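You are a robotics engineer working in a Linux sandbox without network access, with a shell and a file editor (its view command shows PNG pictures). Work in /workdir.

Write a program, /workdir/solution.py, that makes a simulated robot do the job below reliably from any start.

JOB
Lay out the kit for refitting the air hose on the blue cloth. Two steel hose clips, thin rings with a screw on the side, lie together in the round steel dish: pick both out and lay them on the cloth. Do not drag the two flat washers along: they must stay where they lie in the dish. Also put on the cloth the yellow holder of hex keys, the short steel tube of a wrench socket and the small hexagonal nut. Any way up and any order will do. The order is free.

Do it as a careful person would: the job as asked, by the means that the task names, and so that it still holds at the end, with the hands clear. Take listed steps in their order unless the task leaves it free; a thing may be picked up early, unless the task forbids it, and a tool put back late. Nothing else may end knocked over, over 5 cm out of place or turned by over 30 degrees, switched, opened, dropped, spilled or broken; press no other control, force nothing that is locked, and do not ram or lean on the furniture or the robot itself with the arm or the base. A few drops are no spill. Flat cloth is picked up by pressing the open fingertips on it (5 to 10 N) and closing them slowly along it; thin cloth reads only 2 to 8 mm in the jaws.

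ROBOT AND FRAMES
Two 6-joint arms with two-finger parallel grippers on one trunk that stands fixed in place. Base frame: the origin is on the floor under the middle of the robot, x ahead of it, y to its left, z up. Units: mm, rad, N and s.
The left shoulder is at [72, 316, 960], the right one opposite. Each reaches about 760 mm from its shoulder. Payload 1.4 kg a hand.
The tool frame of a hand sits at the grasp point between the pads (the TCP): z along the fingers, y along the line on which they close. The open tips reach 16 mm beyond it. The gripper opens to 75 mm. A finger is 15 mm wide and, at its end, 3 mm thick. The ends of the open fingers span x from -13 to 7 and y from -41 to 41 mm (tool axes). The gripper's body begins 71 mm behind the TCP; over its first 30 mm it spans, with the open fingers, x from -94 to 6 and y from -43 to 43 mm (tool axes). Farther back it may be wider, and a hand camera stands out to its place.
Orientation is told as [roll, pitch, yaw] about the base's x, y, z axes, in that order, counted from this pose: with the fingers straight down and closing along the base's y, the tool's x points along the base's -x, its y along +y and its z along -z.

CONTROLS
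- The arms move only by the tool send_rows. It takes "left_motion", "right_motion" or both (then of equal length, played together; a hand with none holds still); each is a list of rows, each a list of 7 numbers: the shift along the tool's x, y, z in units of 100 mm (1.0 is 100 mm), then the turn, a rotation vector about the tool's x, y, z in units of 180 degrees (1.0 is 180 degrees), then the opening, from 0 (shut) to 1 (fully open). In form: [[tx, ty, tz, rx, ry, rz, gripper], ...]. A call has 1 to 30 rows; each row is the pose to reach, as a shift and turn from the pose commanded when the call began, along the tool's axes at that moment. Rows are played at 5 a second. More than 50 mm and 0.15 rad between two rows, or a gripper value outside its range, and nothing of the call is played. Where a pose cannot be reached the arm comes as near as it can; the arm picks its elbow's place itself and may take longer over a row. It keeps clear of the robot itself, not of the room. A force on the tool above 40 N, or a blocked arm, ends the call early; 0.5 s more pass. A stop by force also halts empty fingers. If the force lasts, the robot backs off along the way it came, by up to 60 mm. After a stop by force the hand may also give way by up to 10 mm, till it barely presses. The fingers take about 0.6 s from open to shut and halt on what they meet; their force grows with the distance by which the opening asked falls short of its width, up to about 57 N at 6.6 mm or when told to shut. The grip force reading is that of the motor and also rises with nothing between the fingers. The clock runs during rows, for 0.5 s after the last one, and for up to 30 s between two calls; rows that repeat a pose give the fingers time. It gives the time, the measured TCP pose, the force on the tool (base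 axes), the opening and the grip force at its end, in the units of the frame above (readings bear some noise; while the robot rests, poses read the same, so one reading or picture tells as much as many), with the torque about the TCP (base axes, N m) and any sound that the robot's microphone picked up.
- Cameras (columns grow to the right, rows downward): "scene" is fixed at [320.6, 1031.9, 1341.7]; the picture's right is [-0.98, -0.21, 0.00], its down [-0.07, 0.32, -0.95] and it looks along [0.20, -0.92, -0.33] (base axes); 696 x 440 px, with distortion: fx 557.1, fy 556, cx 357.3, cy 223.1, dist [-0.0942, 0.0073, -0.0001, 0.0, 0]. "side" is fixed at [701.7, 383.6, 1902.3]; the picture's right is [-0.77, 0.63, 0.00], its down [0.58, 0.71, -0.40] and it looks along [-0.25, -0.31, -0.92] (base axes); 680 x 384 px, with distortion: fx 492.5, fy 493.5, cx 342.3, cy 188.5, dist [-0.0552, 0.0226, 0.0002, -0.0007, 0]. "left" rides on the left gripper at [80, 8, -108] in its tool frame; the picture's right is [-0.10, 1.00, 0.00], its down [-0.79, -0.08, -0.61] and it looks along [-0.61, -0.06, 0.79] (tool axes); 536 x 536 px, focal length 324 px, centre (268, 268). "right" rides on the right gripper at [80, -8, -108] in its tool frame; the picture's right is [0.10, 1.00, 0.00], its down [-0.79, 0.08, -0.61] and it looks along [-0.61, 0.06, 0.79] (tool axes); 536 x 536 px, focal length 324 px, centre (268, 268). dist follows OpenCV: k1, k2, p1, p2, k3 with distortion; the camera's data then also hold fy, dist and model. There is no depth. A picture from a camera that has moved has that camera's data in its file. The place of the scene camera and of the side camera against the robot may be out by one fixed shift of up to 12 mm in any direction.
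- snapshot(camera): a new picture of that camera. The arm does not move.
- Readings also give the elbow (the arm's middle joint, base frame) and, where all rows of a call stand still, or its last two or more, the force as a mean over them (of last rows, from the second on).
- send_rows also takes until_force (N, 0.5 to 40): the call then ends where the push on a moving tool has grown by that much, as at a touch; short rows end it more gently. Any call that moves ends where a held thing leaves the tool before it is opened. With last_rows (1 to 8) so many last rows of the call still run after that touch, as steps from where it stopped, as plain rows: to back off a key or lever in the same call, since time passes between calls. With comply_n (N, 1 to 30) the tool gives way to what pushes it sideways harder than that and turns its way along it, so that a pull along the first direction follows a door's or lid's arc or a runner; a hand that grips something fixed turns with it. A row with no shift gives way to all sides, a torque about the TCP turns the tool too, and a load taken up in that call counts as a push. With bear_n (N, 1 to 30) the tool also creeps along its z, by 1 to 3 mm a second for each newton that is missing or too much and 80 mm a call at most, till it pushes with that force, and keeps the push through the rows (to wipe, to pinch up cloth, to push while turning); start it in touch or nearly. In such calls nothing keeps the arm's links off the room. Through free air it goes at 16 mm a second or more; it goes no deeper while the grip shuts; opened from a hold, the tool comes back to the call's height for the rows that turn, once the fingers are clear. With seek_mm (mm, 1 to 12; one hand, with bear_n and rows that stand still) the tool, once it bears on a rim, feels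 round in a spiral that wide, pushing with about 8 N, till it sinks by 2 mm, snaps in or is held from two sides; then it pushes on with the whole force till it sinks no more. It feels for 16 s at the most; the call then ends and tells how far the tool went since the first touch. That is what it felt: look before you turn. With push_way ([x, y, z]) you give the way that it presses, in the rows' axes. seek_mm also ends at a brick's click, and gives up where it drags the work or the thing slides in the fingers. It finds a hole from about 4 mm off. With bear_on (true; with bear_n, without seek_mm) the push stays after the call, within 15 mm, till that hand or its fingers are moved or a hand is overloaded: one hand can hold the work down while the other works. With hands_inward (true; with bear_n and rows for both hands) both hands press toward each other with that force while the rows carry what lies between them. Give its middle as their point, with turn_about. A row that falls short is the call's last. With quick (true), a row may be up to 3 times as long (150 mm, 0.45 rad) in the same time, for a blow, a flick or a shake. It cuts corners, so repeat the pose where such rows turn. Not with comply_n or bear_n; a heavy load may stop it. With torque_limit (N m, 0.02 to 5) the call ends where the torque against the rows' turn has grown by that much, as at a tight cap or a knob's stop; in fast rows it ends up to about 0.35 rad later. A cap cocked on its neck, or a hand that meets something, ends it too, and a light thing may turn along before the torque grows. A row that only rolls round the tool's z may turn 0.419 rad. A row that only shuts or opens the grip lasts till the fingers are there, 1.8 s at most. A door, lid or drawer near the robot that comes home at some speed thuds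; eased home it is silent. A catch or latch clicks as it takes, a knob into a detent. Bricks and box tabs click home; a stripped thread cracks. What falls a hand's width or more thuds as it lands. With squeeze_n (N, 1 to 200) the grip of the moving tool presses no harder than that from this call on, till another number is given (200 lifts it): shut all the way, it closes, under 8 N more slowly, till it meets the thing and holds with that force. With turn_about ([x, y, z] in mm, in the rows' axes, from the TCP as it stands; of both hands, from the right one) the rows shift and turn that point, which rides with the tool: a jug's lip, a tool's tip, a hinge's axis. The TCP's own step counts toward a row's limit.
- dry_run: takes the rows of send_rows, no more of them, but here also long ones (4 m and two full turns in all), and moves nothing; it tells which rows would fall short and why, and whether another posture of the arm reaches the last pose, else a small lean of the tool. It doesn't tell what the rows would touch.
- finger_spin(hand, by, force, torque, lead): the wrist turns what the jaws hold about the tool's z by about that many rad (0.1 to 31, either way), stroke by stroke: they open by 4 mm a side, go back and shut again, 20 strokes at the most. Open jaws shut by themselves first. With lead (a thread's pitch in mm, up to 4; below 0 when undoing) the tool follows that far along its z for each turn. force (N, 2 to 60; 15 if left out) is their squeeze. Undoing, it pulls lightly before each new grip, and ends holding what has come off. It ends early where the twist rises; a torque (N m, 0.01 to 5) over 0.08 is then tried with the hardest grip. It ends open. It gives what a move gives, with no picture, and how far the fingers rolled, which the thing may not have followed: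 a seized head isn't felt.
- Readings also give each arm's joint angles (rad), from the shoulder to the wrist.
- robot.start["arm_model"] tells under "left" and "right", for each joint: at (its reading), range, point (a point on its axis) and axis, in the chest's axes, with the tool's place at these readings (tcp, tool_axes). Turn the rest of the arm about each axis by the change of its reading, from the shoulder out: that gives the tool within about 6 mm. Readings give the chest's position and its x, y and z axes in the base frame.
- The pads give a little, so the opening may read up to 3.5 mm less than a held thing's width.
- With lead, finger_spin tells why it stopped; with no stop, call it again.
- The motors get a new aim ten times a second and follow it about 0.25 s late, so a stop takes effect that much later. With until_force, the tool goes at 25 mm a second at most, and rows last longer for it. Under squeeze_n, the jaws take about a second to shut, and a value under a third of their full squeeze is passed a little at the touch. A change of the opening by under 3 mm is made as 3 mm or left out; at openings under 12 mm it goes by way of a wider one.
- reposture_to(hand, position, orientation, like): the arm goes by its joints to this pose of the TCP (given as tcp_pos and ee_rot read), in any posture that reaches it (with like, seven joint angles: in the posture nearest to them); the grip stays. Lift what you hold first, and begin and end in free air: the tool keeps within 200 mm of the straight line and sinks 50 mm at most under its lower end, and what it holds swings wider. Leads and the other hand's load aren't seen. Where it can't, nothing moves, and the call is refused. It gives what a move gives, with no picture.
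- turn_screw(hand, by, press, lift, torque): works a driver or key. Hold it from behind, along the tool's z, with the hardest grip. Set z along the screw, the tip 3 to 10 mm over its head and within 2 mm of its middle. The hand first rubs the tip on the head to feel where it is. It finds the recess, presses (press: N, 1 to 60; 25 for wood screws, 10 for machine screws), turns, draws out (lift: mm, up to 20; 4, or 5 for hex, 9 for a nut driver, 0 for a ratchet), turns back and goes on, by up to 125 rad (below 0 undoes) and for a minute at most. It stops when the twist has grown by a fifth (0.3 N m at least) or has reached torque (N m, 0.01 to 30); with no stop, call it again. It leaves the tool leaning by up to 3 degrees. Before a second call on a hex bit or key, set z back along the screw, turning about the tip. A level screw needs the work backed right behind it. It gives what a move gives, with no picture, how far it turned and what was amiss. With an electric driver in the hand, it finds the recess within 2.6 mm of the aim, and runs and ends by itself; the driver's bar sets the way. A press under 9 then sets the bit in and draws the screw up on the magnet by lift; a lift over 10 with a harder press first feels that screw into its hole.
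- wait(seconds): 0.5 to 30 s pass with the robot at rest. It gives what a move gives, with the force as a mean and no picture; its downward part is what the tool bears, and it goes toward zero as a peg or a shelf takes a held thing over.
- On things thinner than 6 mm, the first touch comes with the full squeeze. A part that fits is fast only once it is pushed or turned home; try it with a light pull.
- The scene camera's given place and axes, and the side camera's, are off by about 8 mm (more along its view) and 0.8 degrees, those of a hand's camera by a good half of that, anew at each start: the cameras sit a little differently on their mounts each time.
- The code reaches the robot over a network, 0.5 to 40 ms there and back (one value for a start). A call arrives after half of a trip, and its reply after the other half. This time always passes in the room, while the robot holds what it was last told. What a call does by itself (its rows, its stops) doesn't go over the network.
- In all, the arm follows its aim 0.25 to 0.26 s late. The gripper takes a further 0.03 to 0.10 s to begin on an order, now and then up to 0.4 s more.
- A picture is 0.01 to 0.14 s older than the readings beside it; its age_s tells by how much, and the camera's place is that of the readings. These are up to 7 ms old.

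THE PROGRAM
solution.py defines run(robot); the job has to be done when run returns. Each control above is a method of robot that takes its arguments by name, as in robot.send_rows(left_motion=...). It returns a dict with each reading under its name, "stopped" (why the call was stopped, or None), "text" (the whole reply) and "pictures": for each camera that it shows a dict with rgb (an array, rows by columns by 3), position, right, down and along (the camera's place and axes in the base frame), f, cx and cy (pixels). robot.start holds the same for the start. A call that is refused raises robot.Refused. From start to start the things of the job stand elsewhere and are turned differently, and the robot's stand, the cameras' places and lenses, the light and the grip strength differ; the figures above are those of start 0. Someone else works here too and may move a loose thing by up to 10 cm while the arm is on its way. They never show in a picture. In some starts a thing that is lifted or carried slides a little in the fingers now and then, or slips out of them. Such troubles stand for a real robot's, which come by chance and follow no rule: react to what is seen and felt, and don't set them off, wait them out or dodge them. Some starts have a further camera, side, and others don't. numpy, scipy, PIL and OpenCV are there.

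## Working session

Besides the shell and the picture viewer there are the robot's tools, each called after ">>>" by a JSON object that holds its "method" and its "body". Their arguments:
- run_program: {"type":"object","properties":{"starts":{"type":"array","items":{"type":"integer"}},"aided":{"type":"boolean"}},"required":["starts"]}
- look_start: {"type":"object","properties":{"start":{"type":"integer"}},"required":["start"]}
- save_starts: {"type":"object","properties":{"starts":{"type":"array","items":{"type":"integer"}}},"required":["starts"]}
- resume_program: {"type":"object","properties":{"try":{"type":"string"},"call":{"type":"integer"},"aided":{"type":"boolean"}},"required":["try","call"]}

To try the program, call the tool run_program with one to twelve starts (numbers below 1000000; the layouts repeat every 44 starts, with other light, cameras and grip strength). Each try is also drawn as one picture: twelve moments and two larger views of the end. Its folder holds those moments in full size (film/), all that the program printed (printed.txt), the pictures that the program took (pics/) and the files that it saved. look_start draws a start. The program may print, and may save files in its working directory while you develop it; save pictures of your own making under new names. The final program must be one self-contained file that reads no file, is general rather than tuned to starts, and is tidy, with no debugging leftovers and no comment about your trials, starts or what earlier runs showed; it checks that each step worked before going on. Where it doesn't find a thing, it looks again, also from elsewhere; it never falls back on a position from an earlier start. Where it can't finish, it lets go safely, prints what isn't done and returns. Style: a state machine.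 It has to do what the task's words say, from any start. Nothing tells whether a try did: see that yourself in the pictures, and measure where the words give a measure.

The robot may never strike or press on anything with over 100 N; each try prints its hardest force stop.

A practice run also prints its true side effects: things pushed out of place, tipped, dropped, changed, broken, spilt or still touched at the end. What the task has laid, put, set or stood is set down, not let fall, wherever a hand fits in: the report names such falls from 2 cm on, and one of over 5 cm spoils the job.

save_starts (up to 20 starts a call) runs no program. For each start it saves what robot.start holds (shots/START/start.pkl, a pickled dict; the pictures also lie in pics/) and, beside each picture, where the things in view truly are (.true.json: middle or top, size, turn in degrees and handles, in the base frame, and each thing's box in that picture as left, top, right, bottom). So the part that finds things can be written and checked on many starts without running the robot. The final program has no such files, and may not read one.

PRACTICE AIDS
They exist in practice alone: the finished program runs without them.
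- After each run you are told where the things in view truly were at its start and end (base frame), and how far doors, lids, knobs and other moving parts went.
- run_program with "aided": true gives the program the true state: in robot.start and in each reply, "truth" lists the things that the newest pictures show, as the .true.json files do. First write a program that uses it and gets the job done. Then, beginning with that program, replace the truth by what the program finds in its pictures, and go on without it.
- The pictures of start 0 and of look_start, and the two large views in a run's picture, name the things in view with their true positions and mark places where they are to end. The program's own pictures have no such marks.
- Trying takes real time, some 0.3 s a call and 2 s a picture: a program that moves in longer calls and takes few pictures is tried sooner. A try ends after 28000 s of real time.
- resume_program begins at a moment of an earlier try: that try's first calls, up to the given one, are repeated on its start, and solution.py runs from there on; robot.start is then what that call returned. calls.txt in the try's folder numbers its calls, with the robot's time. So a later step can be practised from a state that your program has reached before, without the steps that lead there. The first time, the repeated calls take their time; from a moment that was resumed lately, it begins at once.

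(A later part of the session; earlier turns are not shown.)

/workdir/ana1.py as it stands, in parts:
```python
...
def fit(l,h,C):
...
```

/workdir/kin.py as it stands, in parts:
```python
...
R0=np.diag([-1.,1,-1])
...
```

>>> {"method": "run_program", "body": {"starts": [7,10,19,25], "aided": true}}

```text
start 7: the program ran to its end; ended at 58 s after 72 calls; force stops 0; side effects: none; picture: runs/005_start7/film.png
truly, at the start (base frame, mm): hose clip middle [550.0, 180.0, 900.0], turned -90.0 degrees; shop cloth middle [600.0, 0.0, 881.0], its own corners [[491.0, 88.0, 881.0], [513.0, -109.0, 881.0], [710.0, -89.0, 883.0], [689.0, 110.0, 881.0]], 100% lying open; hose clip middle [550.0, 222.0, 900.0], turned -90.0 degrees; nut middle [337.0, 236.0, 884.0], turned 105.0 degrees; socket middle [358.0, 151.0, 894.0], turned 61.0 degrees; hex key set middle [530.0, -147.0, 894.0], turned 164.0 degrees; washer middle [590.0, 200.0, 895.0], turned -90.0 degrees; washer middle [510.0, 190.0, 895.0], turned -90.0 degrees; steel parts dish middle [550.0, 200.0, 901.0], turned -90.0 degrees; cross-head screwdriver middle [642.0, -368.0, 893.0], turned -82.0 degrees; lid middle [530.0, -320.0, 537.0], turned -80.0 degrees; torch middle [720.0, -380.0, 902.0], turned -78.0 degrees
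truly, at the end (base frame, mm): hose clip middle [550.0, 180.0, 900.0], turned -90.0 degrees; shop cloth middle [600.0, 0.0, 881.0], its own corners [[491.0, 88.0, 881.0], [513.0, -109.0, 881.0], [710.0, -89.0, 883.0], [689.0, 110.0, 881.0]], 100% lying open; hose clip middle [550.0, 222.0, 900.0], turned -90.0 degrees; nut middle [337.0, 236.0, 884.0], turned 105.0 degrees; socket middle [358.0, 151.0, 894.0], turned 61.0 degrees; hex key set middle [530.0, -147.0, 894.0], turned 164.0 degrees; washer middle [590.0, 200.0, 895.0], turned -90.0 degrees; washer middle [510.0, 190.0, 895.0], turned -90.0 degrees; steel parts dish middle [550.0, 200.0, 901.0], turned -90.0 degrees; cross-head screwdriver middle [642.0, -368.0, 893.0], turned -82.0 degrees
truly, parts that move: erase key slides from 0 (shut) to 2 (open) mm: -0 at the start, -0 to -0 on the way, -0 at the end; data key slides from 0 (shut) to 2 (open) mm: -0 at the start, -0 to -0 on the way, -0 at the end; read key slides from 0 (shut) to 2 (open) mm: -0 at the start, -0 to -0 on the way, -0 at the end

v left n 5 err [ 1.  -1.  -4.4] [-0.18  0.58  0.06 -0.26 -0.48 -0.37] F [7.1, -3.8, 4.0] w 75.0 None
v left n 6 err [-1.6  0.1  2.2] [ 0.04 -0.8   0.92 -0.51  0.31  0.44] F [-9.6, 1.3, -3.1] w 75.0 None
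v left n 9 err [ 1.5 -0.4 -2.9] [-0.27  0.47 -0.17 -0.12 -0.68 -0.54] F [6.6, -3.0, 2.5] w 75.0 None
small left n 1 err [ 0.3  1.1 -3.5] [-0.15  0.44  0.03  0.21 -0.11 -0.48] F [-2.3, 1.9, -2.7] w 75.0 None
small left n 1 err [ 0.8  0.9 -3.5] [-0.15  0.53 -0.3   0.22 -0.17 -0.48] F [4.6, -2.8, 1.0] w 75.0 None
small left n 1 err [ 0.9  0.7 -4.5] [-0.15  0.67 -0.2   0.21 -0.17 -0.48] F [7.8, -4.5, 3.9] w 75.0 None
small left n 1 err [ 1.1  0.5 -4.6] [-0.15  0.84 -0.36  0.2  -0.17 -0.48] F [6.2, -4.1, 3.8] w 75.0 None
small left n 1 err [ 1.   0.6 -7.3] [-0.15  0.7   0.42 -0.37 -0.17 -0.48] F [-5.9, 3.8, -5.7] w 75.0 None
small left n 1 err [ 1.1  0.7 -6.8] [-0.15  0.51  0.72 -0.65 -0.17 -0.48] F [-2.2, 1.8, -3.5] w 75.0 None
small left n 1 err [ 0.7  1.2 -6.3] [-0.15  0.31  0.81 -0.65 -0.17 -0.48] F [-4.7, 4.6, -4.9] w 75.0 None
small left n 1 err [ 0.7  0.8 -4.1] [-0.15  0.09  0.76 -0.67 -0.17 -0.48] F [-1.6, 2.9, -2.7] w 75.0 None
v left n 3 err [-0.5  1.   5.9] [-0.15 -0.77  0.16  0.18 -0.27  0.51] F [-5.6, 4.5, -1.2] w 75.0 None
v left n 3 err [ 2.6 -1.6 -2. ] [ 0.11  0.24  0.32 -1.09  0.22 -0.46] F [4.2, -2.3, 1.7] w 75.0 None
v left n 6 err [-1.6  0.   2.5] [ 0.19 -0.93  0.97 -0.55  0.42  0.16] F [-11.4, 3.4, -7.2] w 75.0 None
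v left n 8 err [-1.1  1.8  4. ] [-0.22 -0.62  0.16  0.26 -0.37 -0.4 ] F [-8.7, 8.1, -2.9] w 75.0 None
small left n 1 err [0.  1.  7.4] [-0.23 -0.29 -1.13  0.72 -0.38 -0.41] F [0.0, -0.1, 1.4] w 75.0 None
small left n 1 err [-0.2  1.   3.2] [-0.23 -0.03 -0.68  0.58 -0.38 -0.41] F [3.0, -1.0, 0.7] w 75.0 None
small left n 1 err [-0.1  1.3 -0.6] [-0.23  0.14 -0.28  0.3  -0.38 -0.41] F [4.5, -2.9, 2.3] w 75.0 None
small left n 1 err [ 0.3  0.3 -0.7] [-0.17  0.41 -0.64  0.51 -0.38 -0.29] F [6.4, -4.6, 3.1] w 75.0 None
small left n 1 err [-0.1  0.7 -4. ] [-0.17  0.34  0.24 -0.04 -0.37 -0.39] F [-2.9, 3.1, -2.4] w 75.0 None
small left n 1 err [ 0.3  0.3 -1.4] [-0.17  0.07  0.1  -0.14 -0.37 -0.39] F [-5.8, 5.9, -4.6] w 75.0 None
small left n 1 err [ 0.3  0.3 -0.9] [-0.17 -0.24  0.54 -0.38 -0.37 -0.39] F [-6.8, 6.8, -5.3] w 75.0 None
small left n 1 err [-0.2  1.1 -1. ] [-0.22 -0.52  1.16 -0.78 -0.37 -0.39] F [-3.1, 4.9, -2.6] w 75.0 None
home left n 9 err [2.9 0.3 0. ] [ 0.12  0.51 -0.51 -0.03  0.5   0.18] F [5.5, -2.3, 2.6] w 75.0 None

start 10: the program ran to its end; ended at 54 s after 72 calls; force stops 0; side effects: none; picture: runs/005_start10/film.png
truly, at the start (base frame, mm): hose clip middle [550.0, 180.0, 900.0], turned -90.0 degrees; shop cloth middle [600.0, 0.0, 881.0], its own corners [[491.0, 88.0, 881.0], [513.0, -109.0, 881.0], [710.0, -89.0, 883.0], [689.0, 110.0, 881.0]], 100% lying open; hose clip middle [550.0, 222.0, 900.0], turned -90.0 degrees; nut middle [466.0, 64.0, 884.0], turned -54.0 degrees; socket middle [450.0, -68.0, 894.0], turned -27.0 degrees; hex key set middle [626.0, -160.0, 894.0], turned 1.0 degrees; washer middle [590.0, 200.0, 895.0], turned -90.0 degrees; washer middle [510.0, 190.0, 895.0], turned -90.0 degrees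; steel parts dish middle [550.0, 200.0, 901.0], turned -90.0 degrees; cross-head screwdriver middle [642.0, -368.0, 893.0], turned -82.0 degrees; lid middle [530.0, -320.0, 537.0], turned -80.0 degrees; torch middle [720.0, -380.0, 902.0], turned -78.0 degrees
truly, at the end (base frame, mm): hose clip middle [550.0, 180.0, 900.0], turned -90.0 degrees; shop cloth middle [600.0, 0.0, 881.0], its own corners [[491.0, 88.0, 881.0], [513.0, -109.0, 881.0], [710.0, -89.0, 883.0], [689.0, 110.0, 881.0]], 100% lying open; hose clip middle [550.0, 222.0, 900.0], turned -90.0 degrees; nut middle [466.0, 64.0, 884.0], turned -54.0 degrees; socket middle [450.0, -68.0, 894.0], turned -27.0 degrees; hex key set middle [626.0, -160.0, 894.0], turned 1.0 degrees; washer middle [590.0, 200.0, 895.0], turned -90.0 degrees; washer middle [510.0, 190.0, 895.0], turned -90.0 degrees; steel parts dish middle [550.0, 200.0, 901.0], turned -90.0 degrees; cross-head screwdriver middle [642.0, -368.0, 893.0], turned -82.0 degrees
truly, parts that move: erase key slides from 0 (shut) to 2 (open) mm: -0 at the start, -0 to -0 on the way, -0 at the end; data key slides from 0 (shut) to 2 (open) mm: -0 at the start, -0 to -0 on the way, -0 at the end; read key slides from 0 (shut) to 2 (open) mm: -0 at the start, -0 to -0 on the way, -0 at the end
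4.1] w 75.0 None
v left n 2 err [ 1.7 -3.6 -5.4] [ 0.32  1.76 -2.11  0.78  0.43  0.4 ] F [10.6, -6.9, 3.8] w 75.0 None
v left n 5 err [ 0.6 -1.6 -1.1] [ 0.43  0.66 -0.76  0.57  0.68  0.52] F [6.3, -3.6, 5.2] w 75.0 None
v left n 3 err [-1.4 -2.6  3.8] [ 0.26 -0.59  0.28 -0.38 -0.28  0.39] F [-10.9, 3.5, -6.5] w 75.0 None
small left n 1 err [-1.3 -2.4  6. ] [ 0.14 -0.23 -0.79  0.47 -0.4   0.39] F [0.7, -1.2, 2.2] w 75.0 None
small left n 1 err [-1.5 -2.3  0.2] [ 0.14  0.08 -0.34  0.33 -0.4   0.39] F [3.3, -1.5, 2.6] w 75.0 None
small left n 1 err [-1.1 -2.6 -3.6] [ 0.14  0.48 -0.23  0.23 -0.4   0.39] F [5.8, -3.7, 3.8] w 75.0 None
small left n 1 err [-0.7 -3.  -4.1] [ 0.14  0.84 -0.74  0.61 -0.4   0.39] F [4.8, -3.3, 2.3] w 75.0 None
small left n 1 err [-0.7 -2.9 -6.8] [ 0.14  0.56  0.42 -0.24 -0.4   0.39] F [1.0, -1.8, -0.8] w 75.0 None
small left n 1 err [-0.8 -2.5 -5.8] [ 0.14  0.18  0.96 -0.51 -0.4   0.39] F [-5.4, 2.1, -5.1] w 75.0 None
small left n 1 err [-0.3 -2.6  0.1] [ 0.14 -0.24  0.38 -0.54 -0.4   0.39] F [-6.2, 2.7, -5.1] w 75.0 None
small left n 1 err [-1.  -2.4  3.1] [ 0.14 -0.7   0.61 -0.54 -0.4   0.28] F [-6.4, 1.6, -3.2] w 75.0 None
v left n 4 err [ 1.9  0.9 -4.3] [-0.36  0.86 -0.55  0.5  -0.44 -0.3 ] F [6.6, -2.8, 4.4] w 75.0 None
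v left n 6 err [-0.4 -0.6  3.6] [ 0.1  -0.42 -0.03  0.02  0.15  0.12] F [0.2, -0.4, 0.6] w 75.0 None
v left n 3 err [ 2.2 -0.3 -5.3] [-0.18  0.83 -0.1  -0.09 -0.37 -0.39] F [-1.1, 0.2, -2.1] w 75.0 None
v left n 4 err [0.5 1.1 8.9] [-0.2  -0.47 -1.11  0.83 -0.24 -0.3 ] F [-1.7, 1.7, 0.3] w 75.0 None
small left n 1 err [0.3 1.3 7.8] [-0.2  -0.37 -1.03  0.92 -0.24 -0.29] F [1.2, -0.5, 1.9] w 75.0 None
small left n 1 err [0.  1.1 5.5] [-0.2  -0.24 -0.73  0.72 -0.24 -0.29] F [4.2, -0.6, 2.4] w 75.0 None
small left n 1 err [0.3 1.4 3.5] [-0.2  -0.01 -0.64  0.68 -0.24 -0.29] F [-4.6, 1.6, -2.0] w 75.0 None
small left n 1 err [0.3 1.  3.2] [-0.2   0.09 -0.69  0.63 -0.24 -0.18] F [1.8, -0.9, 1.9] w 75.0 None
small left n 1 err [0.2 1.  0.3] [-0.2  -0.09  0.09 -0.   -0.24 -0.18] F [-2.5, 2.2, -1.1] w 75.0 None
small left n 1 err [-0.   0.9 -0.5] [-0.2  -0.2   0.39 -0.25 -0.24 -0.18] F [-4.5, 2.4, -2.4] w 75.0 None
small left n 1 err [ 0.1  0.9 -0.9] [-0.2  -0.33  0.66 -0.51 -0.24 -0.18] F [-4.6, 2.0, -1.3] w 75.0 None
small left n 1 err [-0.   0.9  0.2] [-0.2  -0.47  0.73 -0.49 -0.24 -0.18] F [-6.0, 2.0, -2.2] w 75.0 None
home left n 8 err [2.4 0.3 2.6] [-0.25  0.16 -0.88  0.23 -0.23 -0.88] F [4.4, -1.6, 2.8] w 75.0 None

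start 19: the program ran to its end; ended at 55 s after 72 calls; force stops 0; side effects: none; picture: runs/005_start19/film.png
truly, at the start (base frame, mm): hose clip middle [550.0, 180.0, 900.0], turned -90.0 degrees; shop cloth middle [600.0, 0.0, 881.0], its own corners [[491.0, 88.0, 881.0], [513.0, -109.0, 881.0], [710.0, -89.0, 883.0], [689.0, 110.0, 881.0]], 100% lying open; hose clip middle [550.0, 222.0, 900.0], turned -90.0 degrees; nut middle [349.0, 163.0, 884.0], turned 36.0 degrees; socket middle [421.0, 85.0, 894.0], turned -12.0 degrees; hex key set middle [508.0, -316.0, 894.0], turned -143.0 degrees; washer middle [590.0, 200.0, 895.0], turned -90.0 degrees; washer middle [510.0, 190.0, 895.0], turned -90.0 degrees; steel parts dish middle [550.0, 200.0, 901.0], turned -90.0 degrees; cross-head screwdriver middle [642.0, -368.0, 893.0], turned -82.0 degrees; lid middle [530.0, -320.0, 537.0], turned -80.0 degrees
truly, at the end (base frame, mm): hose clip middle [550.0, 180.0, 900.0], turned -90.0 degrees; shop cloth middle [600.0, 0.0, 881.0], its own corners [[491.0, 88.0, 881.0], [513.0, -109.0, 881.0], [710.0, -89.0, 883.0], [689.0, 110.0, 881.0]], 100% lying open; hose clip middle [550.0, 222.0, 900.0], turned -90.0 degrees; nut middle [349.0, 163.0, 884.0], turned 36.0 degrees; socket middle [421.0, 85.0, 894.0], turned -12.0 degrees; hex key set middle [508.0, -316.0, 894.0], turned -143.0 degrees; washer middle [590.0, 200.0, 895.0], turned -90.0 degrees; washer middle [510.0, 190.0, 895.0], turned -90.0 degrees; steel parts dish middle [550.0, 200.0, 901.0], turned -90.0 degrees; cross-head screwdriver middle [642.0, -368.0, 893.0], turned -82.0 degrees
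truly, parts that move: erase key slides from 0 (shut) to 2 (open) mm: -0 at the start, -0 to -0 on the way, -0 at the end; data key slides from 0 (shut) to 2 (open) mm: -0 at the start, -0 to -0 on the way, -0 at the end
5.0 None
v left n 3 err [ 0.5  0.1 -4.6] [ 0.09  0.57 -0.1   0.13  0.26 -0.26] F [7.3, -2.7, 2.7] w 75.0 None
v left n 3 err [0.7 0.8 3.3] [-0.21 -0.19 -0.47  0.15 -0.45 -0.49] F [-9.9, 5.9, -5.0] w 75.0 None
v left n 2 err [ 0.4  0.4 -2.8] [ 0.1   1.   -1.15  1.    0.3  -0.48] F [2.6, -2.3, 1.2] w 75.0 None
small left n 1 err [-0.1 -0.8 -5.4] [ 0.16  0.86 -0.37  0.46  0.41 -0.19] F [10.8, -4.5, 5.8] w 75.0 None
small left n 1 err [ 0.2 -0.5 -5.2] [ 0.16  0.61 -0.01  0.12  0.41 -0.19] F [7.4, -4.0, 3.7] w 75.0 None
small left n 1 err [-0.1 -0.3 -5.2] [ 0.16  0.58  0.08  0.17  0.3  -0.19] F [6.9, -3.5, 3.6] w 75.0 None
small left n 1 err [ 0.5 -0.2 -5. ] [ 0.1   0.7  -0.3   0.32  0.3  -0.19] F [6.1, -3.3, 2.8] w 75.0 None
small left n 1 err [ 0.1 -0.1 -8.2] [ 0.1   0.51  0.68 -0.39  0.3  -0.19] F [-1.3, 0.2, -2.4] w 75.0 None
small left n 1 err [ 1.5 -0.8 -2.6] [ 0.16  0.26  0.17 -0.44  0.3  -0.19] F [4.8, -2.0, 1.8] w 75.0 None
small left n 1 err [ 0.9 -0.2 -0.5] [ 0.1  -0.01  0.1  -0.27  0.3  -0.19] F [-5.0, 2.6, -3.7] w 75.0 None
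small left n 1 err [-0.5 -1.   0.9] [ 0.27 -0.18  0.3  -0.28  0.41 -0.08] F [-10.6, 5.3, -6.9] w 75.0 None
v left n 3 err [0.5 1.6 4. ] [-0.21 -0.55  0.12 -0.11 -0.02  0.25] F [-10.8, 6.3, -6.1] w 75.0 None
v left n 3 err [-1.4  2.4  3.7] [ 0.05 -1.13  1.21 -0.33  0.71 -0.36] F [-12.1, 3.4, -4.9] w 75.0 None
v left n 3 err [-0.4  0.2 -3.7] [-0.06  0.73 -0.72  0.82 -0.07  0.53] F [4.1, -1.1, 1.3] w 75.0 None
v left n 7 err [1.5 1.6 4.7] [-0.3  -0.35 -0.29 -0.08 -0.23 -0.31] F [-7.1, 6.3, -5.3] w 75.0 None
small left n 1 err [0.3 1.1 2.7] [-0.24 -0.03 -0.54  0.28 -0.23 -0.31] F [2.4, -0.5, 1.5] w 75.0 None
small left n 1 err [ 0.1  1.1 -1.9] [-0.13  0.36 -0.32  0.41 -0.23 -0.31] F [3.7, -1.5, 2.3] w 75.0 None
small left n 1 err [ 0.5  0.9 -3.1] [-0.13  0.72 -0.73  0.63 -0.23 -0.31] F [4.7, -2.2, 2.0] w 75.0 None
small left n 1 err [ 0.9  0.5 -4.4] [-0.13  1.06 -1.03  0.71 -0.23 -0.31] F [6.0, -3.2, 2.6] w 75.0 None
small left n 1 err [ 0.7  0.4 -7.4] [-0.13  0.8   0.08  0.06 -0.23 -0.19] F [-4.5, 3.0, -4.8] w 75.0 None
small left n 1 err [ 0.9  0.8 -6.4] [-0.24  0.46  0.58 -0.37 -0.23 -0.19] F [-0.9, 1.7, -3.0] w 75.0 None
small left n 1 err [ 0.8  0.3 -2.1] [-0.13 -0.04  0.45 -0.38 -0.23 -0.19] F [-3.3, 2.3, -2.5] w 75.0 None
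small left n 1 err [0.3 0.5 2.5] [-0.13 -0.46  0.29 -0.25 -0.23 -0.19] F [-4.6, 4.7, -3.9] w 75.0 None
home left n 8 err [ 2.2 -0.7  0.7] [ 0.21  0.53 -0.79  0.2   0.38  0.15] F [0.2, 0.8, -0.4] w 75.0 None

start 25: the program ran to its end; ended at 59 s after 72 calls; force stops 0; side effects: none; picture: runs/005_start25/film.png
truly, at the start (base frame, mm): hose clip middle [550.0, 80.0, 900.0], turned -90.0 degrees; shop cloth middle [600.0, -100.0, 881.0], its own corners [[491.0, -12.0, 881.0], [513.0, -209.0, 881.0], [710.0, -189.0, 883.0], [689.0, 10.0, 881.0]], 100% lying open; hose clip middle [550.0, 122.0, 900.0], turned -90.0 degrees; nut middle [475.0, 221.0, 884.0], turned 21.0 degrees; socket middle [408.0, 32.0, 894.0], turned -34.0 degrees; hex key set middle [491.0, -309.0, 894.0], turned -154.0 degrees; washer middle [590.0, 100.0, 895.0], turned -90.0 degrees; washer middle [510.0, 90.0, 895.0], turned -90.0 degrees; steel parts dish middle [550.0, 100.0, 901.0], turned -90.0 degrees; data key middle [681.0, 400.0, 907.0], slid to -0.0 (shut 0.0, open 2.0); cross-head screwdriver middle [642.0, -468.0, 893.0], turned -82.0 degrees; erase key middle [711.0, 383.0, 907.0], slid to -0.0 (shut 0.0, open 2.0); fault code reader middle [723.0, 400.0, 891.0], turned -90.0 degrees; lid middle [530.0, -420.0, 537.0], turned -80.0 degrees; read key middle [711.0, 417.0, 907.0], slid to -0.0 (shut 0.0, open 2.0)
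truly, at the end (base frame, mm): hose clip middle [550.0, 80.0, 900.0], turned -90.0 degrees; shop cloth middle [600.0, -100.0, 881.0], its own corners [[491.0, -12.0, 881.0], [513.0, -209.0, 881.0], [710.0, -189.0, 883.0], [689.0, 10.0, 881.0]], 100% lying open; hose clip middle [550.0, 122.0, 900.0], turned -90.0 degrees; nut middle [475.0, 221.0, 884.0], turned 21.0 degrees; socket middle [408.0, 32.0, 894.0], turned -34.0 degrees; hex key set middle [491.0, -309.0, 894.0], turned -154.0 degrees; washer middle [590.0, 100.0, 895.0], turned -90.0 degrees; washer middle [510.0, 90.0, 895.0], turned -90.0 degrees; steel parts dish middle [550.0, 100.0, 901.0], turned -90.0 degrees; data key middle [681.0, 400.0, 907.0], slid to -0.0 (shut 0.0, open 2.0); erase key middle [711.0, 383.0, 907.0], slid to -0.0 (shut 0.0, open 2.0); cross-head screwdriver middle [642.0, -468.0, 893.0], turned -82.0 degrees
truly, parts that move: data key slides from 0 (shut) to 2 (open) mm: -0 at the start, -0 to -0 on the way, -0 at the end; erase key slides from 0 (shut) to 2 (open) mm: -0 at the start, -0 to -0 on the way, -0 at the end; read key slides from 0 (shut) to 2 (open) mm: -0 at the start, -0 to -0 on the way, -0 at the end
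-4.7] w 75.0 None
v left n 4 err [ 2.5 -2.7 -3.3] [ 0.15  1.38 -1.61  0.65  0.32 -0.26] F [4.9, -6.5, 4.2] w 75.0 None
v left n 5 err [-0.8 -1.5  2. ] [ 0.28  0.23 -0.91  0.62  0.39  0.49] F [4.7, -4.8, 4.2] w 75.0 None
v left n 3 err [-0.7  0.4  3.2] [ 0.17 -0.78  0.53 -0.39  0.51  0.25] F [-7.3, 1.9, -3.2] w 75.0 None
small left n 1 err [-0.2  0.4  5.4] [ 0.18 -0.51 -0.31  0.14  0.63  0.26] F [1.5, -0.8, 0.6] w 75.0 None
small left n 1 err [-0.4  0.8  1. ] [ 0.06 -0.12 -0.09  0.1   0.63  0.26] F [2.6, -2.9, 4.0] w 75.0 None
small left n 1 err [-0.4  0.5 -2.5] [ 0.18  0.13  0.18 -0.02  0.63  0.37] F [6.8, -4.5, 4.1] w 75.0 None
small left n 1 err [-0.1  0.5 -4.2] [0.06 0.35 0.11 0.12 0.63 0.26] F [9.1, -4.6, 3.0] w 75.0 None
small left n 1 err [-0.3  0.6 -7.4] [ 0.17  0.21  1.11 -0.59  0.63  0.36] F [-0.6, -0.8, -1.5] w 75.0 None
small left n 1 err [ 0.1 -0.3 -4.7] [ 0.17 -0.13  1.14 -0.85  0.63  0.36] F [-3.1, 1.0, -2.7] w 75.0 None
small left n 1 err [ 0.4 -0.2 -1. ] [ 0.17 -0.4   0.91 -0.74  0.63  0.36] F [-4.5, 1.4, -3.7] w 75.0 None
small left n 1 err [-0.3  0.3  0. ] [ 0.17 -0.82  1.43 -0.96  0.63  0.36] F [-5.5, 2.7, -3.3] w 75.0 None
v left n 2 err [-0.7  2.   1.5] [-0.29 -1.31  2.21 -1.22 -0.58 -0.66] F [-7.3, 4.8, -5.4] w 75.0 None
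v left n 6 err [-0.   0.9 -0.7] [-0.15 -0.63  1.27 -0.85 -0.42 -0.66] F [-3.4, 5.1, -4.4] w 75.0 None
v left n 6 err [ 0.9 -1.3 -5.3] [ 0.15  0.78 -0.24  0.09  0.26  0.35] F [8.6, -7.5, 4.7] w 75.0 None
v left n 4 err [-0.   2.8  4.6] [-0.29 -0.36 -0.39  0.64 -0.41 -0.31] F [-10.7, 9.0, -4.9] w 75.0 None
small left n 1 err [0.9 1.7 6.8] [-0.29 -0.14 -1.16  0.81 -0.41 -0.26] F [5.3, -5.7, 4.1] w 75.0 None
small left n 1 err [0.5 1.1 4.3] [-0.17  0.18 -1.11  0.9  -0.41 -0.26] F [2.0, -0.9, 1.9] w 75.0 None
small left n 1 err [1.2 0.6 3.7] [-0.17  0.47 -1.52  1.08 -0.41 -0.26] F [-2.8, 3.3, -1.9] w 75.0 None
small left n 1 err [0.6 0.5 0.5] [-0.17  0.61 -1.31  0.9  -0.41 -0.26] F [3.1, -1.8, 1.8] w 75.0 None
small left n 1 err [ 0.8  0.7 -2.4] [-0.17  0.44 -0.44  0.35 -0.41 -0.25] F [-5.3, 4.2, -2.6] w 75.0 None
small left n 1 err [ 1.1  0.5 -1.1] [-0.17  0.28 -0.24  0.02 -0.41 -0.25] F [-3.1, 3.2, -2.5] w 75.0 None
small left n 1 err [1.5 0.8 2.2] [-0.29 -0.02 -0.31 -0.   -0.41 -0.25] F [3.3, -2.1, 1.5] w 75.0 None
small left n 1 err [0.6 1.4 0.6] [-0.29 -0.31  0.44 -0.29 -0.41 -0.25] F [-8.3, 7.8, -4.4] w 75.0 None
home left n 10 err [ 2.8 -1.  -3.2] [ 0.12  0.59  0.14 -0.65  0.14  0.3 ] F [5.6, -1.4, 2.2] w 75.0 None
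```

```bash
cd /workdir; cat > ana2.py <<'E'
import sys
from ana1 import *
for f in sys.argv[1:]:
    L=pickle.load(open(f+'/log.pkl','rb'))
    for h in('left','right'):
        A=[]
        for l in L[1:]:
            if h in l.get('pictures',{}):
                cl=[t for t in l['truth'] if t['name']=='shop cloth']
                r=fit(l,h,np.array(cl[0]['corners']))
                if r and r[4].min()>30 and r[5]<1.5: A.append(np.r_[r[1],r[3],r[2]])
        A=np.array(A); print(f,h,len(A),'mean dp',A.mean(0)[:3],'rot(tool)',A.mean(0)[3:6],'sd',A.std(0))
        if '-v' in f or f==sys.argv[1]: print(A)
E
python3 ana2.py runs/005_start*
```

```text
runs/005_start10 left 8 mean dp [-3.1  7.3  2.9] rot(tool) [-1.4 -0.2 -1.1] sd [1.4 1.3 0.6 0.1 0.3 0.2 0.2 0.2 0.2]
[[-6.   6.4  3.9 -1.2 -0.8 -0.7  0.6 -0.7  1.3]
 [-4.2  6.5  2.1 -1.6 -0.5 -0.9  0.9 -0.4  1.6]
 [-2.4  7.7  2.3 -1.3  0.  -1.   0.6 -0.2  1.6]
 [-3.1  5.8  3.3 -1.3 -0.1 -1.1  0.3 -0.5  1.7]
 [-3.3  5.7  3.4 -1.3 -0.1 -1.1  0.3 -0.5  1.6]
 [-3.   9.   2.4 -1.5 -0.1 -1.1  0.6 -0.1  1.8]
 [-1.5  7.7  2.9 -1.5  0.2 -1.4  0.4 -0.5  1.9]
 [-1.3  9.3  2.4 -1.5 -0.  -1.2  0.5 -0.1  1.8]]
runs/005_start10 right 9 mean dp [-2.9  9.8 -3.4] rot(tool) [ 0.8 -0.8  1.6] sd [3.1 1.3 0.8 0.3 0.5 0.1 0.2 0.5 0.2]
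[[-2.8  9.8 -2.4  0.7 -1.1  1.8  0.4 -0.7 -2. ]
 [-4.3  8.4 -3.5  0.8 -0.6  1.6  0.4 -0.2 -1.9]
 [-6.7 10.9 -3.9  1.3 -0.3  1.4 -0.1 -0.7 -1.8]
 [-6.2  9.7 -4.5  1.3 -0.3  1.6  0.  -0.7 -2. ]
 [-6.5  7.  -4.3  1.  -0.   1.7  0.1 -0.  -2. ]
 [-0.6 10.7 -2.7  0.6 -1.2  1.7  0.6 -1.  -1.8]
 [-2.   9.8 -4.   1.  -1.   1.8  0.4 -0.9 -2.1]
 [ 1.7 10.7 -2.6  0.3 -1.5  1.6  0.5 -1.4 -1.6]
 [ 1.6 11.3 -2.8  0.4 -1.6  1.5  0.4 -1.5 -1.6]]
runs/005_start19 left 10 mean dp [ 0.1  2.2 -4.6] rot(tool) [-1.3  1.5 -0.4] sd [1.2 1.3 1.5 0.4 0.5 0.5 0.2 0.3 0.2]
runs/005_start19 right 10 mean dp [-4.3 -2.7  9.2] rot(tool) [ 0.1 -2.2  1.6] sd [2.9 2.6 2.3 0.7 0.3 0.5 0.3 0.2 0.1]
runs/005_start25 left 7 mean dp [ 4.5 -5.5 -1.2] rot(tool) [ 0.5 -0.9  0.7] sd [1.3 1.6 1.  0.4 0.3 0.2 0.1 0.3 0.1]
runs/005_start25 right 5 mean dp [ 6.8  6.6 -5.3] rot(tool) [ 1.9  0.7 -3.8] sd [3.  3.4 1.5 0.6 1.  0.4 0.7 0.1 0.3]
runs/005_start7 left 7 mean dp [-2.2 -0.6  7.1] rot(tool) [-1.2 -1.6 -3.3] sd [2.2 1.7 0.6 0.2 0.6 0.2 0.2 0.7 0.2]/workdir/ana2.py:12: RuntimeWarning: Mean of empty slice.
  A=np.array(A); print(f,h,len(A),'mean dp',A.mean(0)[:3],'rot(tool)',A.mean(0)[3:6],'sd',A.std(0))
numpy/_core/_methods.py:144: RuntimeWarning: invalid value encountered in scalar divide
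  ret = ret.dtype.type(ret / rcount)
Traceback (most recent call last):
  File "/workdir/ana2.py", line 12, in <module>
    A=np.array(A); print(f,h,len(A),'mean dp',A.mean(0)[:3],'rot(tool)',A.mean(0)[3:6],'sd',A.std(0))
                                              ~~~~~~~~~^^^^
IndexError: invalid index to scalar variable.
```

```bash
cd /workdir; python3 -c "
import pickle,cv2,numpy as np
from kin import *
L=pickle.load(open('runs/004_start1/log.pkl','rb'))
V=[l for l in L if l['tag'] in('v','g') and 'right' in l.get('pictures',{})]
l=V[9];P=l['pictures']['right']
Rt=Rot.from_euler('xyz',l['right_ee_rot']).as_matrix()@R0
Rc=np.array([P['right'],P['down'],P['along']]).T
print(Rt.T@(P['position']-l['right_tcp_pos']),Rt.T@Rc)
def z(l):
    a=l['pictures']['right']['rgb'][205:415,90:440,::-1]
    a=(255*(a/255.)**0.5).astype(np.uint8)
    return cv2.resize(a,None,fx=4,fy=4,interpolation=cv2.INTER_CUBIC)
cv2.imwrite('mine/m0.png',np.vstack([z(V[4]),z(V[13])]))
"

```

```text
[  80.3200373    -7.00999277 -107.79226136] [[ 9.68725523e-02 -7.88549887e-01 -6.07232791e-01]
 [ 9.95298771e-01  7.68987561e-02  5.89616778e-02]
 [ 2.92876577e-04 -6.10111201e-01  7.92364290e-01]]
```

View /workdir/mine/m0.png

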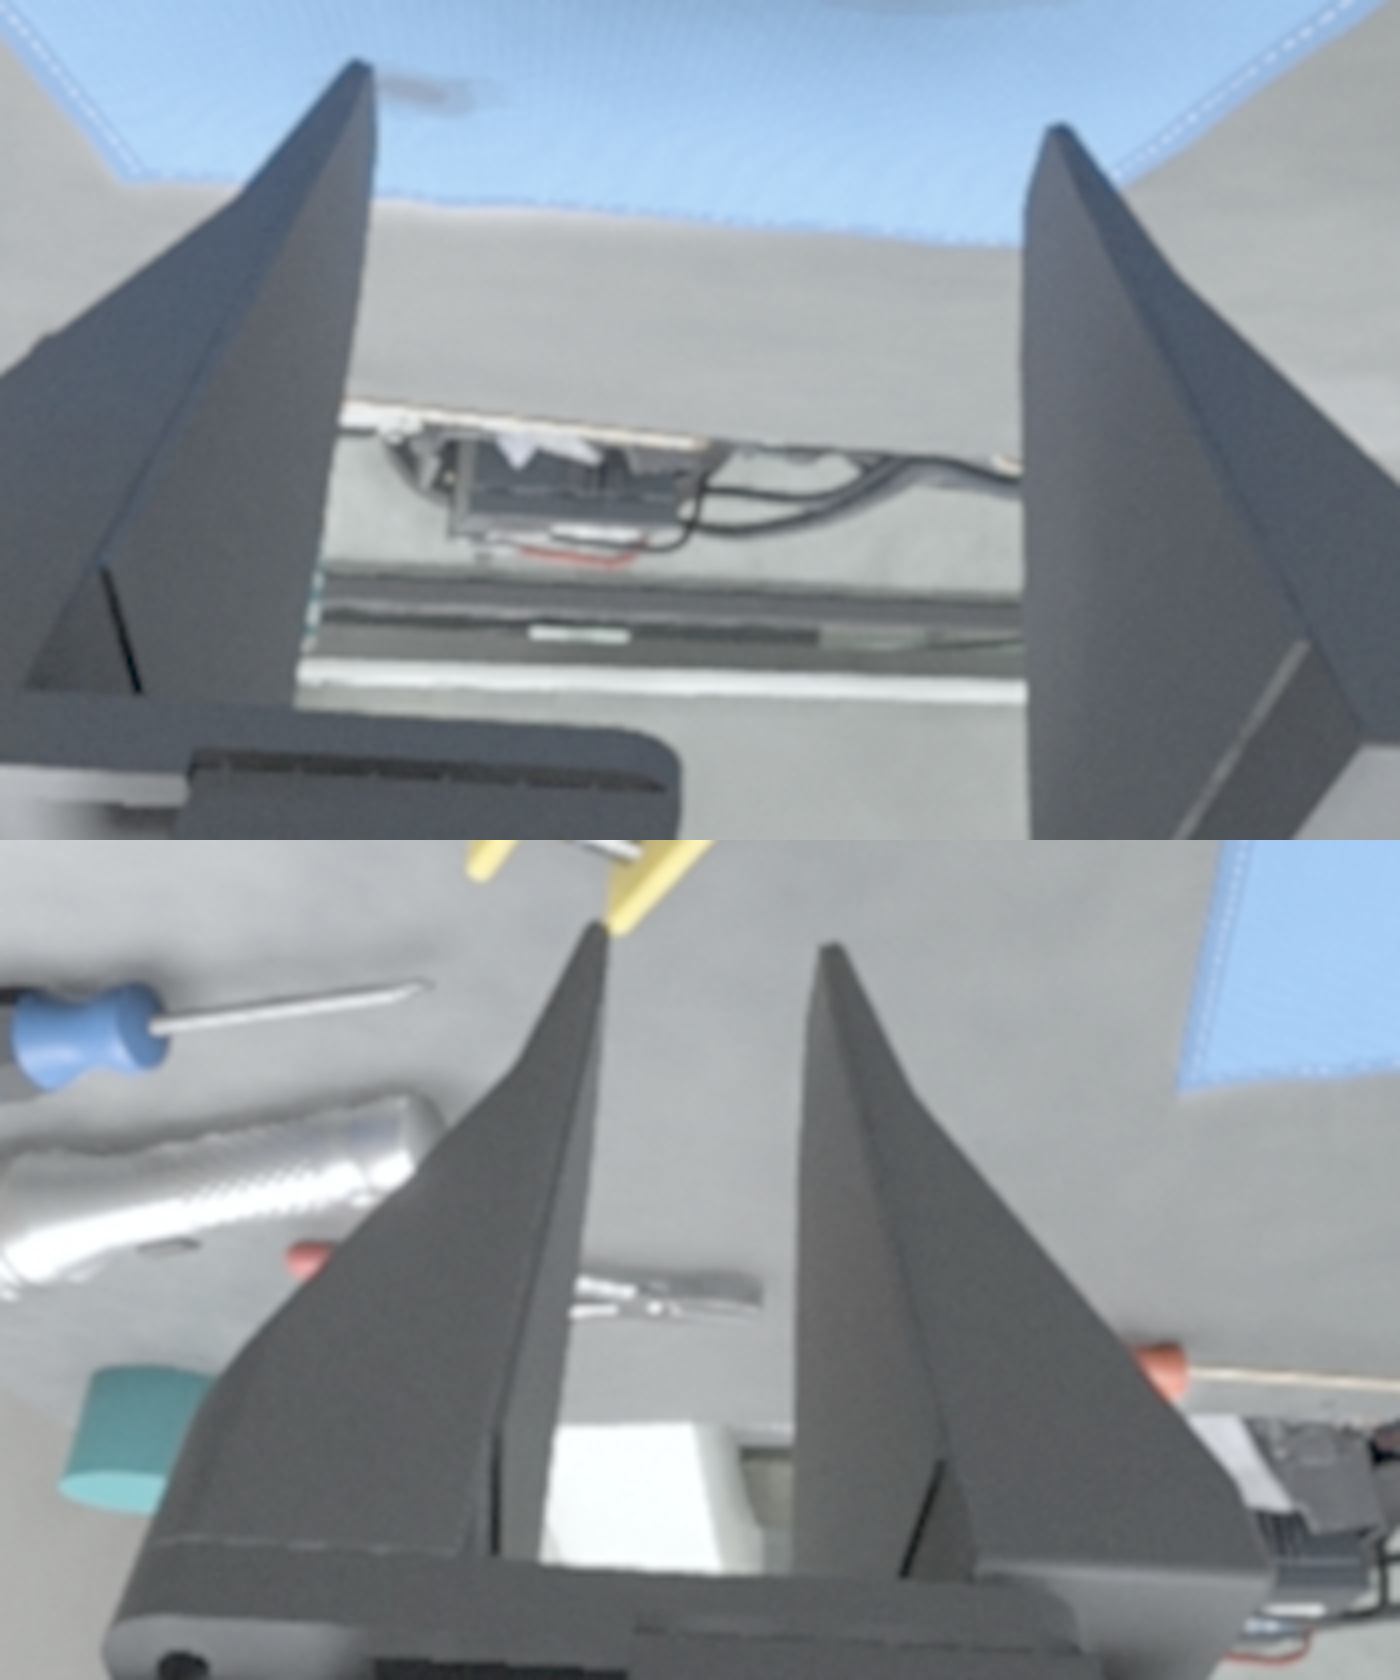

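```bash
cd /workdir; cat > ana3.py <<'E'
import pickle,cv2,numpy as np,os
from kin import *
from scipy.ndimage import map_coordinates
np.set_printoptions(precision=2,suppress=True,linewidth=160)
# wedge templates in px relative to apex (from right cam, open)
def tips(rgb,h):
    g=np.log(cv2.GaussianBlur(rgb.astype(np.float32).mean(2),(0,0),0.7)+10)
    W={0:([(-2.5,1),(-32,37)],[(3.2,2),(4,22)],(0,0)),1:([(3,1.5),(30,37)],[(-3.5,2),(-8,20)],(0,0))}
    out=[]
    for k in(0,1):
        kk=k if h=='right' else 1-k; sx=1 if h=='right' else -1
        pts=[];ns=[]
        for j,(a,b) in enumerate(W[kk][:2]):
            a=np.array(a,float);b=np.array(b,float); t=(b-a)/np.linalg.norm(b-a); n=np.array([t[1],-t[0]])
            if n[0]*a[0]<0: n=-n
            for s in np.linspace(0,1,12): pts.append(a+(b-a)*s); ns.append(n)
        for dx in(-1,0,1)*2: pts.append([dx,0]); ns.append([0,-1])
        pts=np.array(pts)*[sx,1]; ns=np.array(ns)*[sx,1]
        u0={'right':(182,356),'left':(180,354)}[h][k]
        U,V=np.meshgrid(np.arange(u0-30,u0+30,.5),np.arange(195,265,.5))
        def S(o): return map_coordinates(g,[V[...,None]+o[:,1],U[...,None]+o[:,0]],order=1)
        sc=np.tanh((S(pts+ns*1.2)-S(pts-ns*1.2))/0.5).mean(-1)
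        i=np.unravel_index(sc.argmax(),sc.shape); out.append((U[i],V[i],sc[i]))
    return np.array(out)
R={'left':[],'right':[]}
for n in range(60):
    if not os.path.exists(f'shots/{n}/start.pkl'): continue
    s=pickle.load(open(f'shots/{n}/start.pkl','rb'))
    for h in R:
        P=s['pictures'][h]; Rt=Rot.from_euler('xyz',s[h+'_ee_rot']).as_matrix()@R0
        Rc=Rt.T@np.array([P['right'],P['down'],P['along']]).T; c=Rt.T@(P['position']-s[h+'_tcp_pos'])
        t=tips(P['rgb'],h)
        if t[:,2].min()<0.45: continue
        rays=np.c_[(t[:,:2]+0.5-268)/P['f'],[1,1]]@Rc.T
        d=np.linalg.lstsq(np.c_[-rays[0],rays[1]],[0,77.4,0],rcond=None)
        mid=c+(rays*d[0][:,None]).mean(0)
        R[h].append(np.r_[c,mid,np.sqrt(d[1]),t[:,2],s[h+'_grip_width'],Rc[:,2]])
for h in R:
    A=np.array(R[h]); print(h,len(A)); print(np.median(A,0)); print(A.mean(0)); print(A.std(0)); print(A[:8])
E
python3 ana3.py
```

```text
left 0
nan
nan
nan
[]
right 0
nan
nan
nan
[]
numpy/_core/fromnumeric.py:3860: RuntimeWarning: Mean of empty slice.
  return _methods._mean(a, axis=axis, dtype=dtype,
numpy/_core/_methods.py:144: RuntimeWarning: invalid value encountered in scalar divide
  ret = ret.dtype.type(ret / rcount)
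/workdir/ana3.py:39: RuntimeWarning: Mean of empty slice.
  A=np.array(R[h]); print(h,len(A)); print(np.median(A,0)); print(A.mean(0)); print(A.std(0)); print(A[:8])
numpy/_core/_methods.py:222: RuntimeWarning: Degrees of freedom <= 0 for slice
  ret = _var(a, axis=axis, dtype=dtype, out=out, ddof=ddof,
numpy/_core/_methods.py:180: RuntimeWarning: invalid value encountered in divide
  arrmean = um.true_divide(arrmean, div, out=arrmean,
numpy/_core/_methods.py:214: RuntimeWarning: invalid value encountered in scalar divide
  ret = ret.dtype.type(ret / rcount)
```

```bash
cd /workdir; sed -i 's/t\[:,2\].min()<0.45/t[:,2].min()<0.2/' ana3.py; python3 ana3.py 2>&1 | head -30
```

```text
left 31
[  79.49    7.74 -106.93    4.15    0.39   13.79    5.28    0.25    0.32   75.     -0.61   -0.06    0.79]
[  79.72    7.86 -106.91    5.41    0.72   20.76    7.91    0.28    0.4    74.98   -0.61   -0.06    0.79]
[ 0.59  0.65  0.28  9.31  3.54 19.18  6.17  0.09  0.18  0.08  0.    0.    0.  ]
[[  79.89    8.5  -106.85    2.43    2.05   31.01    1.14    0.25    0.76   75.     -0.61   -0.06    0.79]
 [  80.57    6.8  -106.92   -0.22   -2.94   46.36    0.73    0.22    0.36   74.9    -0.61   -0.06    0.79]
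 [  79.17    7.99 -107.06   -2.95    5.93   35.63    4.02    0.21    0.46   75.     -0.61   -0.06    0.79]
 [  79.3     7.27 -106.43   -3.51    5.01   51.53    2.34    0.2     0.25   75.     -0.61   -0.06    0.79]
 [  79.08    8.07 -107.22   14.67   -3.09   -2.77   18.02    0.24    0.28   75.     -0.61   -0.06    0.79]
 [  79.3     8.47 -106.82    5.05    6.61   25.61    5.75    0.24    0.41   75.1    -0.61   -0.06    0.79]
 [  80.83    7.7  -107.02    0.88    3.74   24.79    4.89    0.24    0.75   75.1    -0.61   -0.06    0.79]
 [  79.19    7.25 -106.7    11.06    0.41   11.34   16.07    0.31    0.32   75.     -0.61   -0.06    0.79]]
right 52
[  79.73   -7.96 -107.76   11.26    1.7    16.44    8.4     0.26    0.37   75.     -0.61    0.06    0.79]
[  79.75   -7.92 -107.62    9.44    1.04   16.87    9.21    0.37    0.38   74.98   -0.61    0.06    0.79]
[ 0.73  0.57  0.52  8.47  5.19 14.41  5.9   0.19  0.1   0.06  0.    0.    0.  ]
[[  79.     -7.95 -107.76   11.27    4.23   14.75    7.19    0.75    0.38   75.     -0.61    0.06    0.79]
 [  80.37   -7.38 -107.54   12.38    6.52   29.93    2.2     0.24    0.31   74.9    -0.61    0.06    0.79]
 [  79.33   -8.33 -107.79   -3.85    4.95   31.25    7.24    0.22    0.38   75.     -0.61    0.06    0.79]
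 [  79.36   -8.35 -107.64   -1.3    -6.75   17.86    4.7     0.24    0.29   75.     -0.61    0.06    0.79]
 [  79.06   -8.23 -107.86   15.13    4.94   13.36    8.32    0.69    0.37   75.1    -0.61    0.06    0.79]
 [  79.62   -7.14 -107.89   12.21   -7.78   17.55    4.89    0.46    0.38   75.1    -0.61    0.06    0.79]
 [  80.4    -8.46 -107.54   18.42    5.03    2.02   10.29    0.36    0.29   75.     -0.61    0.06    0.79]
 [  79.37   -8.63 -107.69   31.42   -3.19   -8.99    3.18    0.2     0.22   75.     -0.61    0.06    0.79]]
```

```bash
cd /workdir; df -h . | tail -1; python3 -c "
import pickle,cv2,numpy as np
from kin import *
out=[]
for n,h in[(7,'left'),(10,'left'),(17,'left'),(27,'left')]:
    s=pickle.load(open(f'shots/{n}/start.pkl','rb')); P=s['pictures']['scene']
    Rc=np.array([P['right'],P['down'],P['along']]); Rt=Rot.from_euler('xyz',s[h+'_ee_rot']).as_matrix()@R0
    X=np.array([[0,0,0],[6,-38,16],[6,38,16],[80,8,-108],[-94,43,-71],[6,43,-71],[0,0,-80.]])@Rt.T+s[h+'_tcp_pos']
    K=np.array([[P['f'],0,P['cx']],[0,P['fy'],P['cy']],[0,0,1]])
    uv=cv2.projectPoints((X-P['position'])@Rc.T,np.zeros(3),np.zeros(3),K,P['dist'])[0][:,0]
    c=uv[-1].astype(int); a=cv2.copyMakeBorder(P['rgb'][...,::-1],200,200,200,200,0)[c[1]+200-110:c[1]+200+100,c[0]+200-110:c[0]+200+110]
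    a=cv2.resize((255*(a/255.)**0.6).astype(np.uint8),None,fx=3,fy=3,interpolation=cv2.INTER_CUBIC)
    for p in uv[:-1]: cv2.circle(a,tuple(((p-c+110)*3).astype(int)),3,(0,0,255),-1)
    out.append(a)
cv2.imwrite('mine/m0.png',np.vstack([np.hstack(out[:2]),np.hstack(out[2:])]))
"

```

```text
/dev/vda        252G  1.9G   80G   3% /
```

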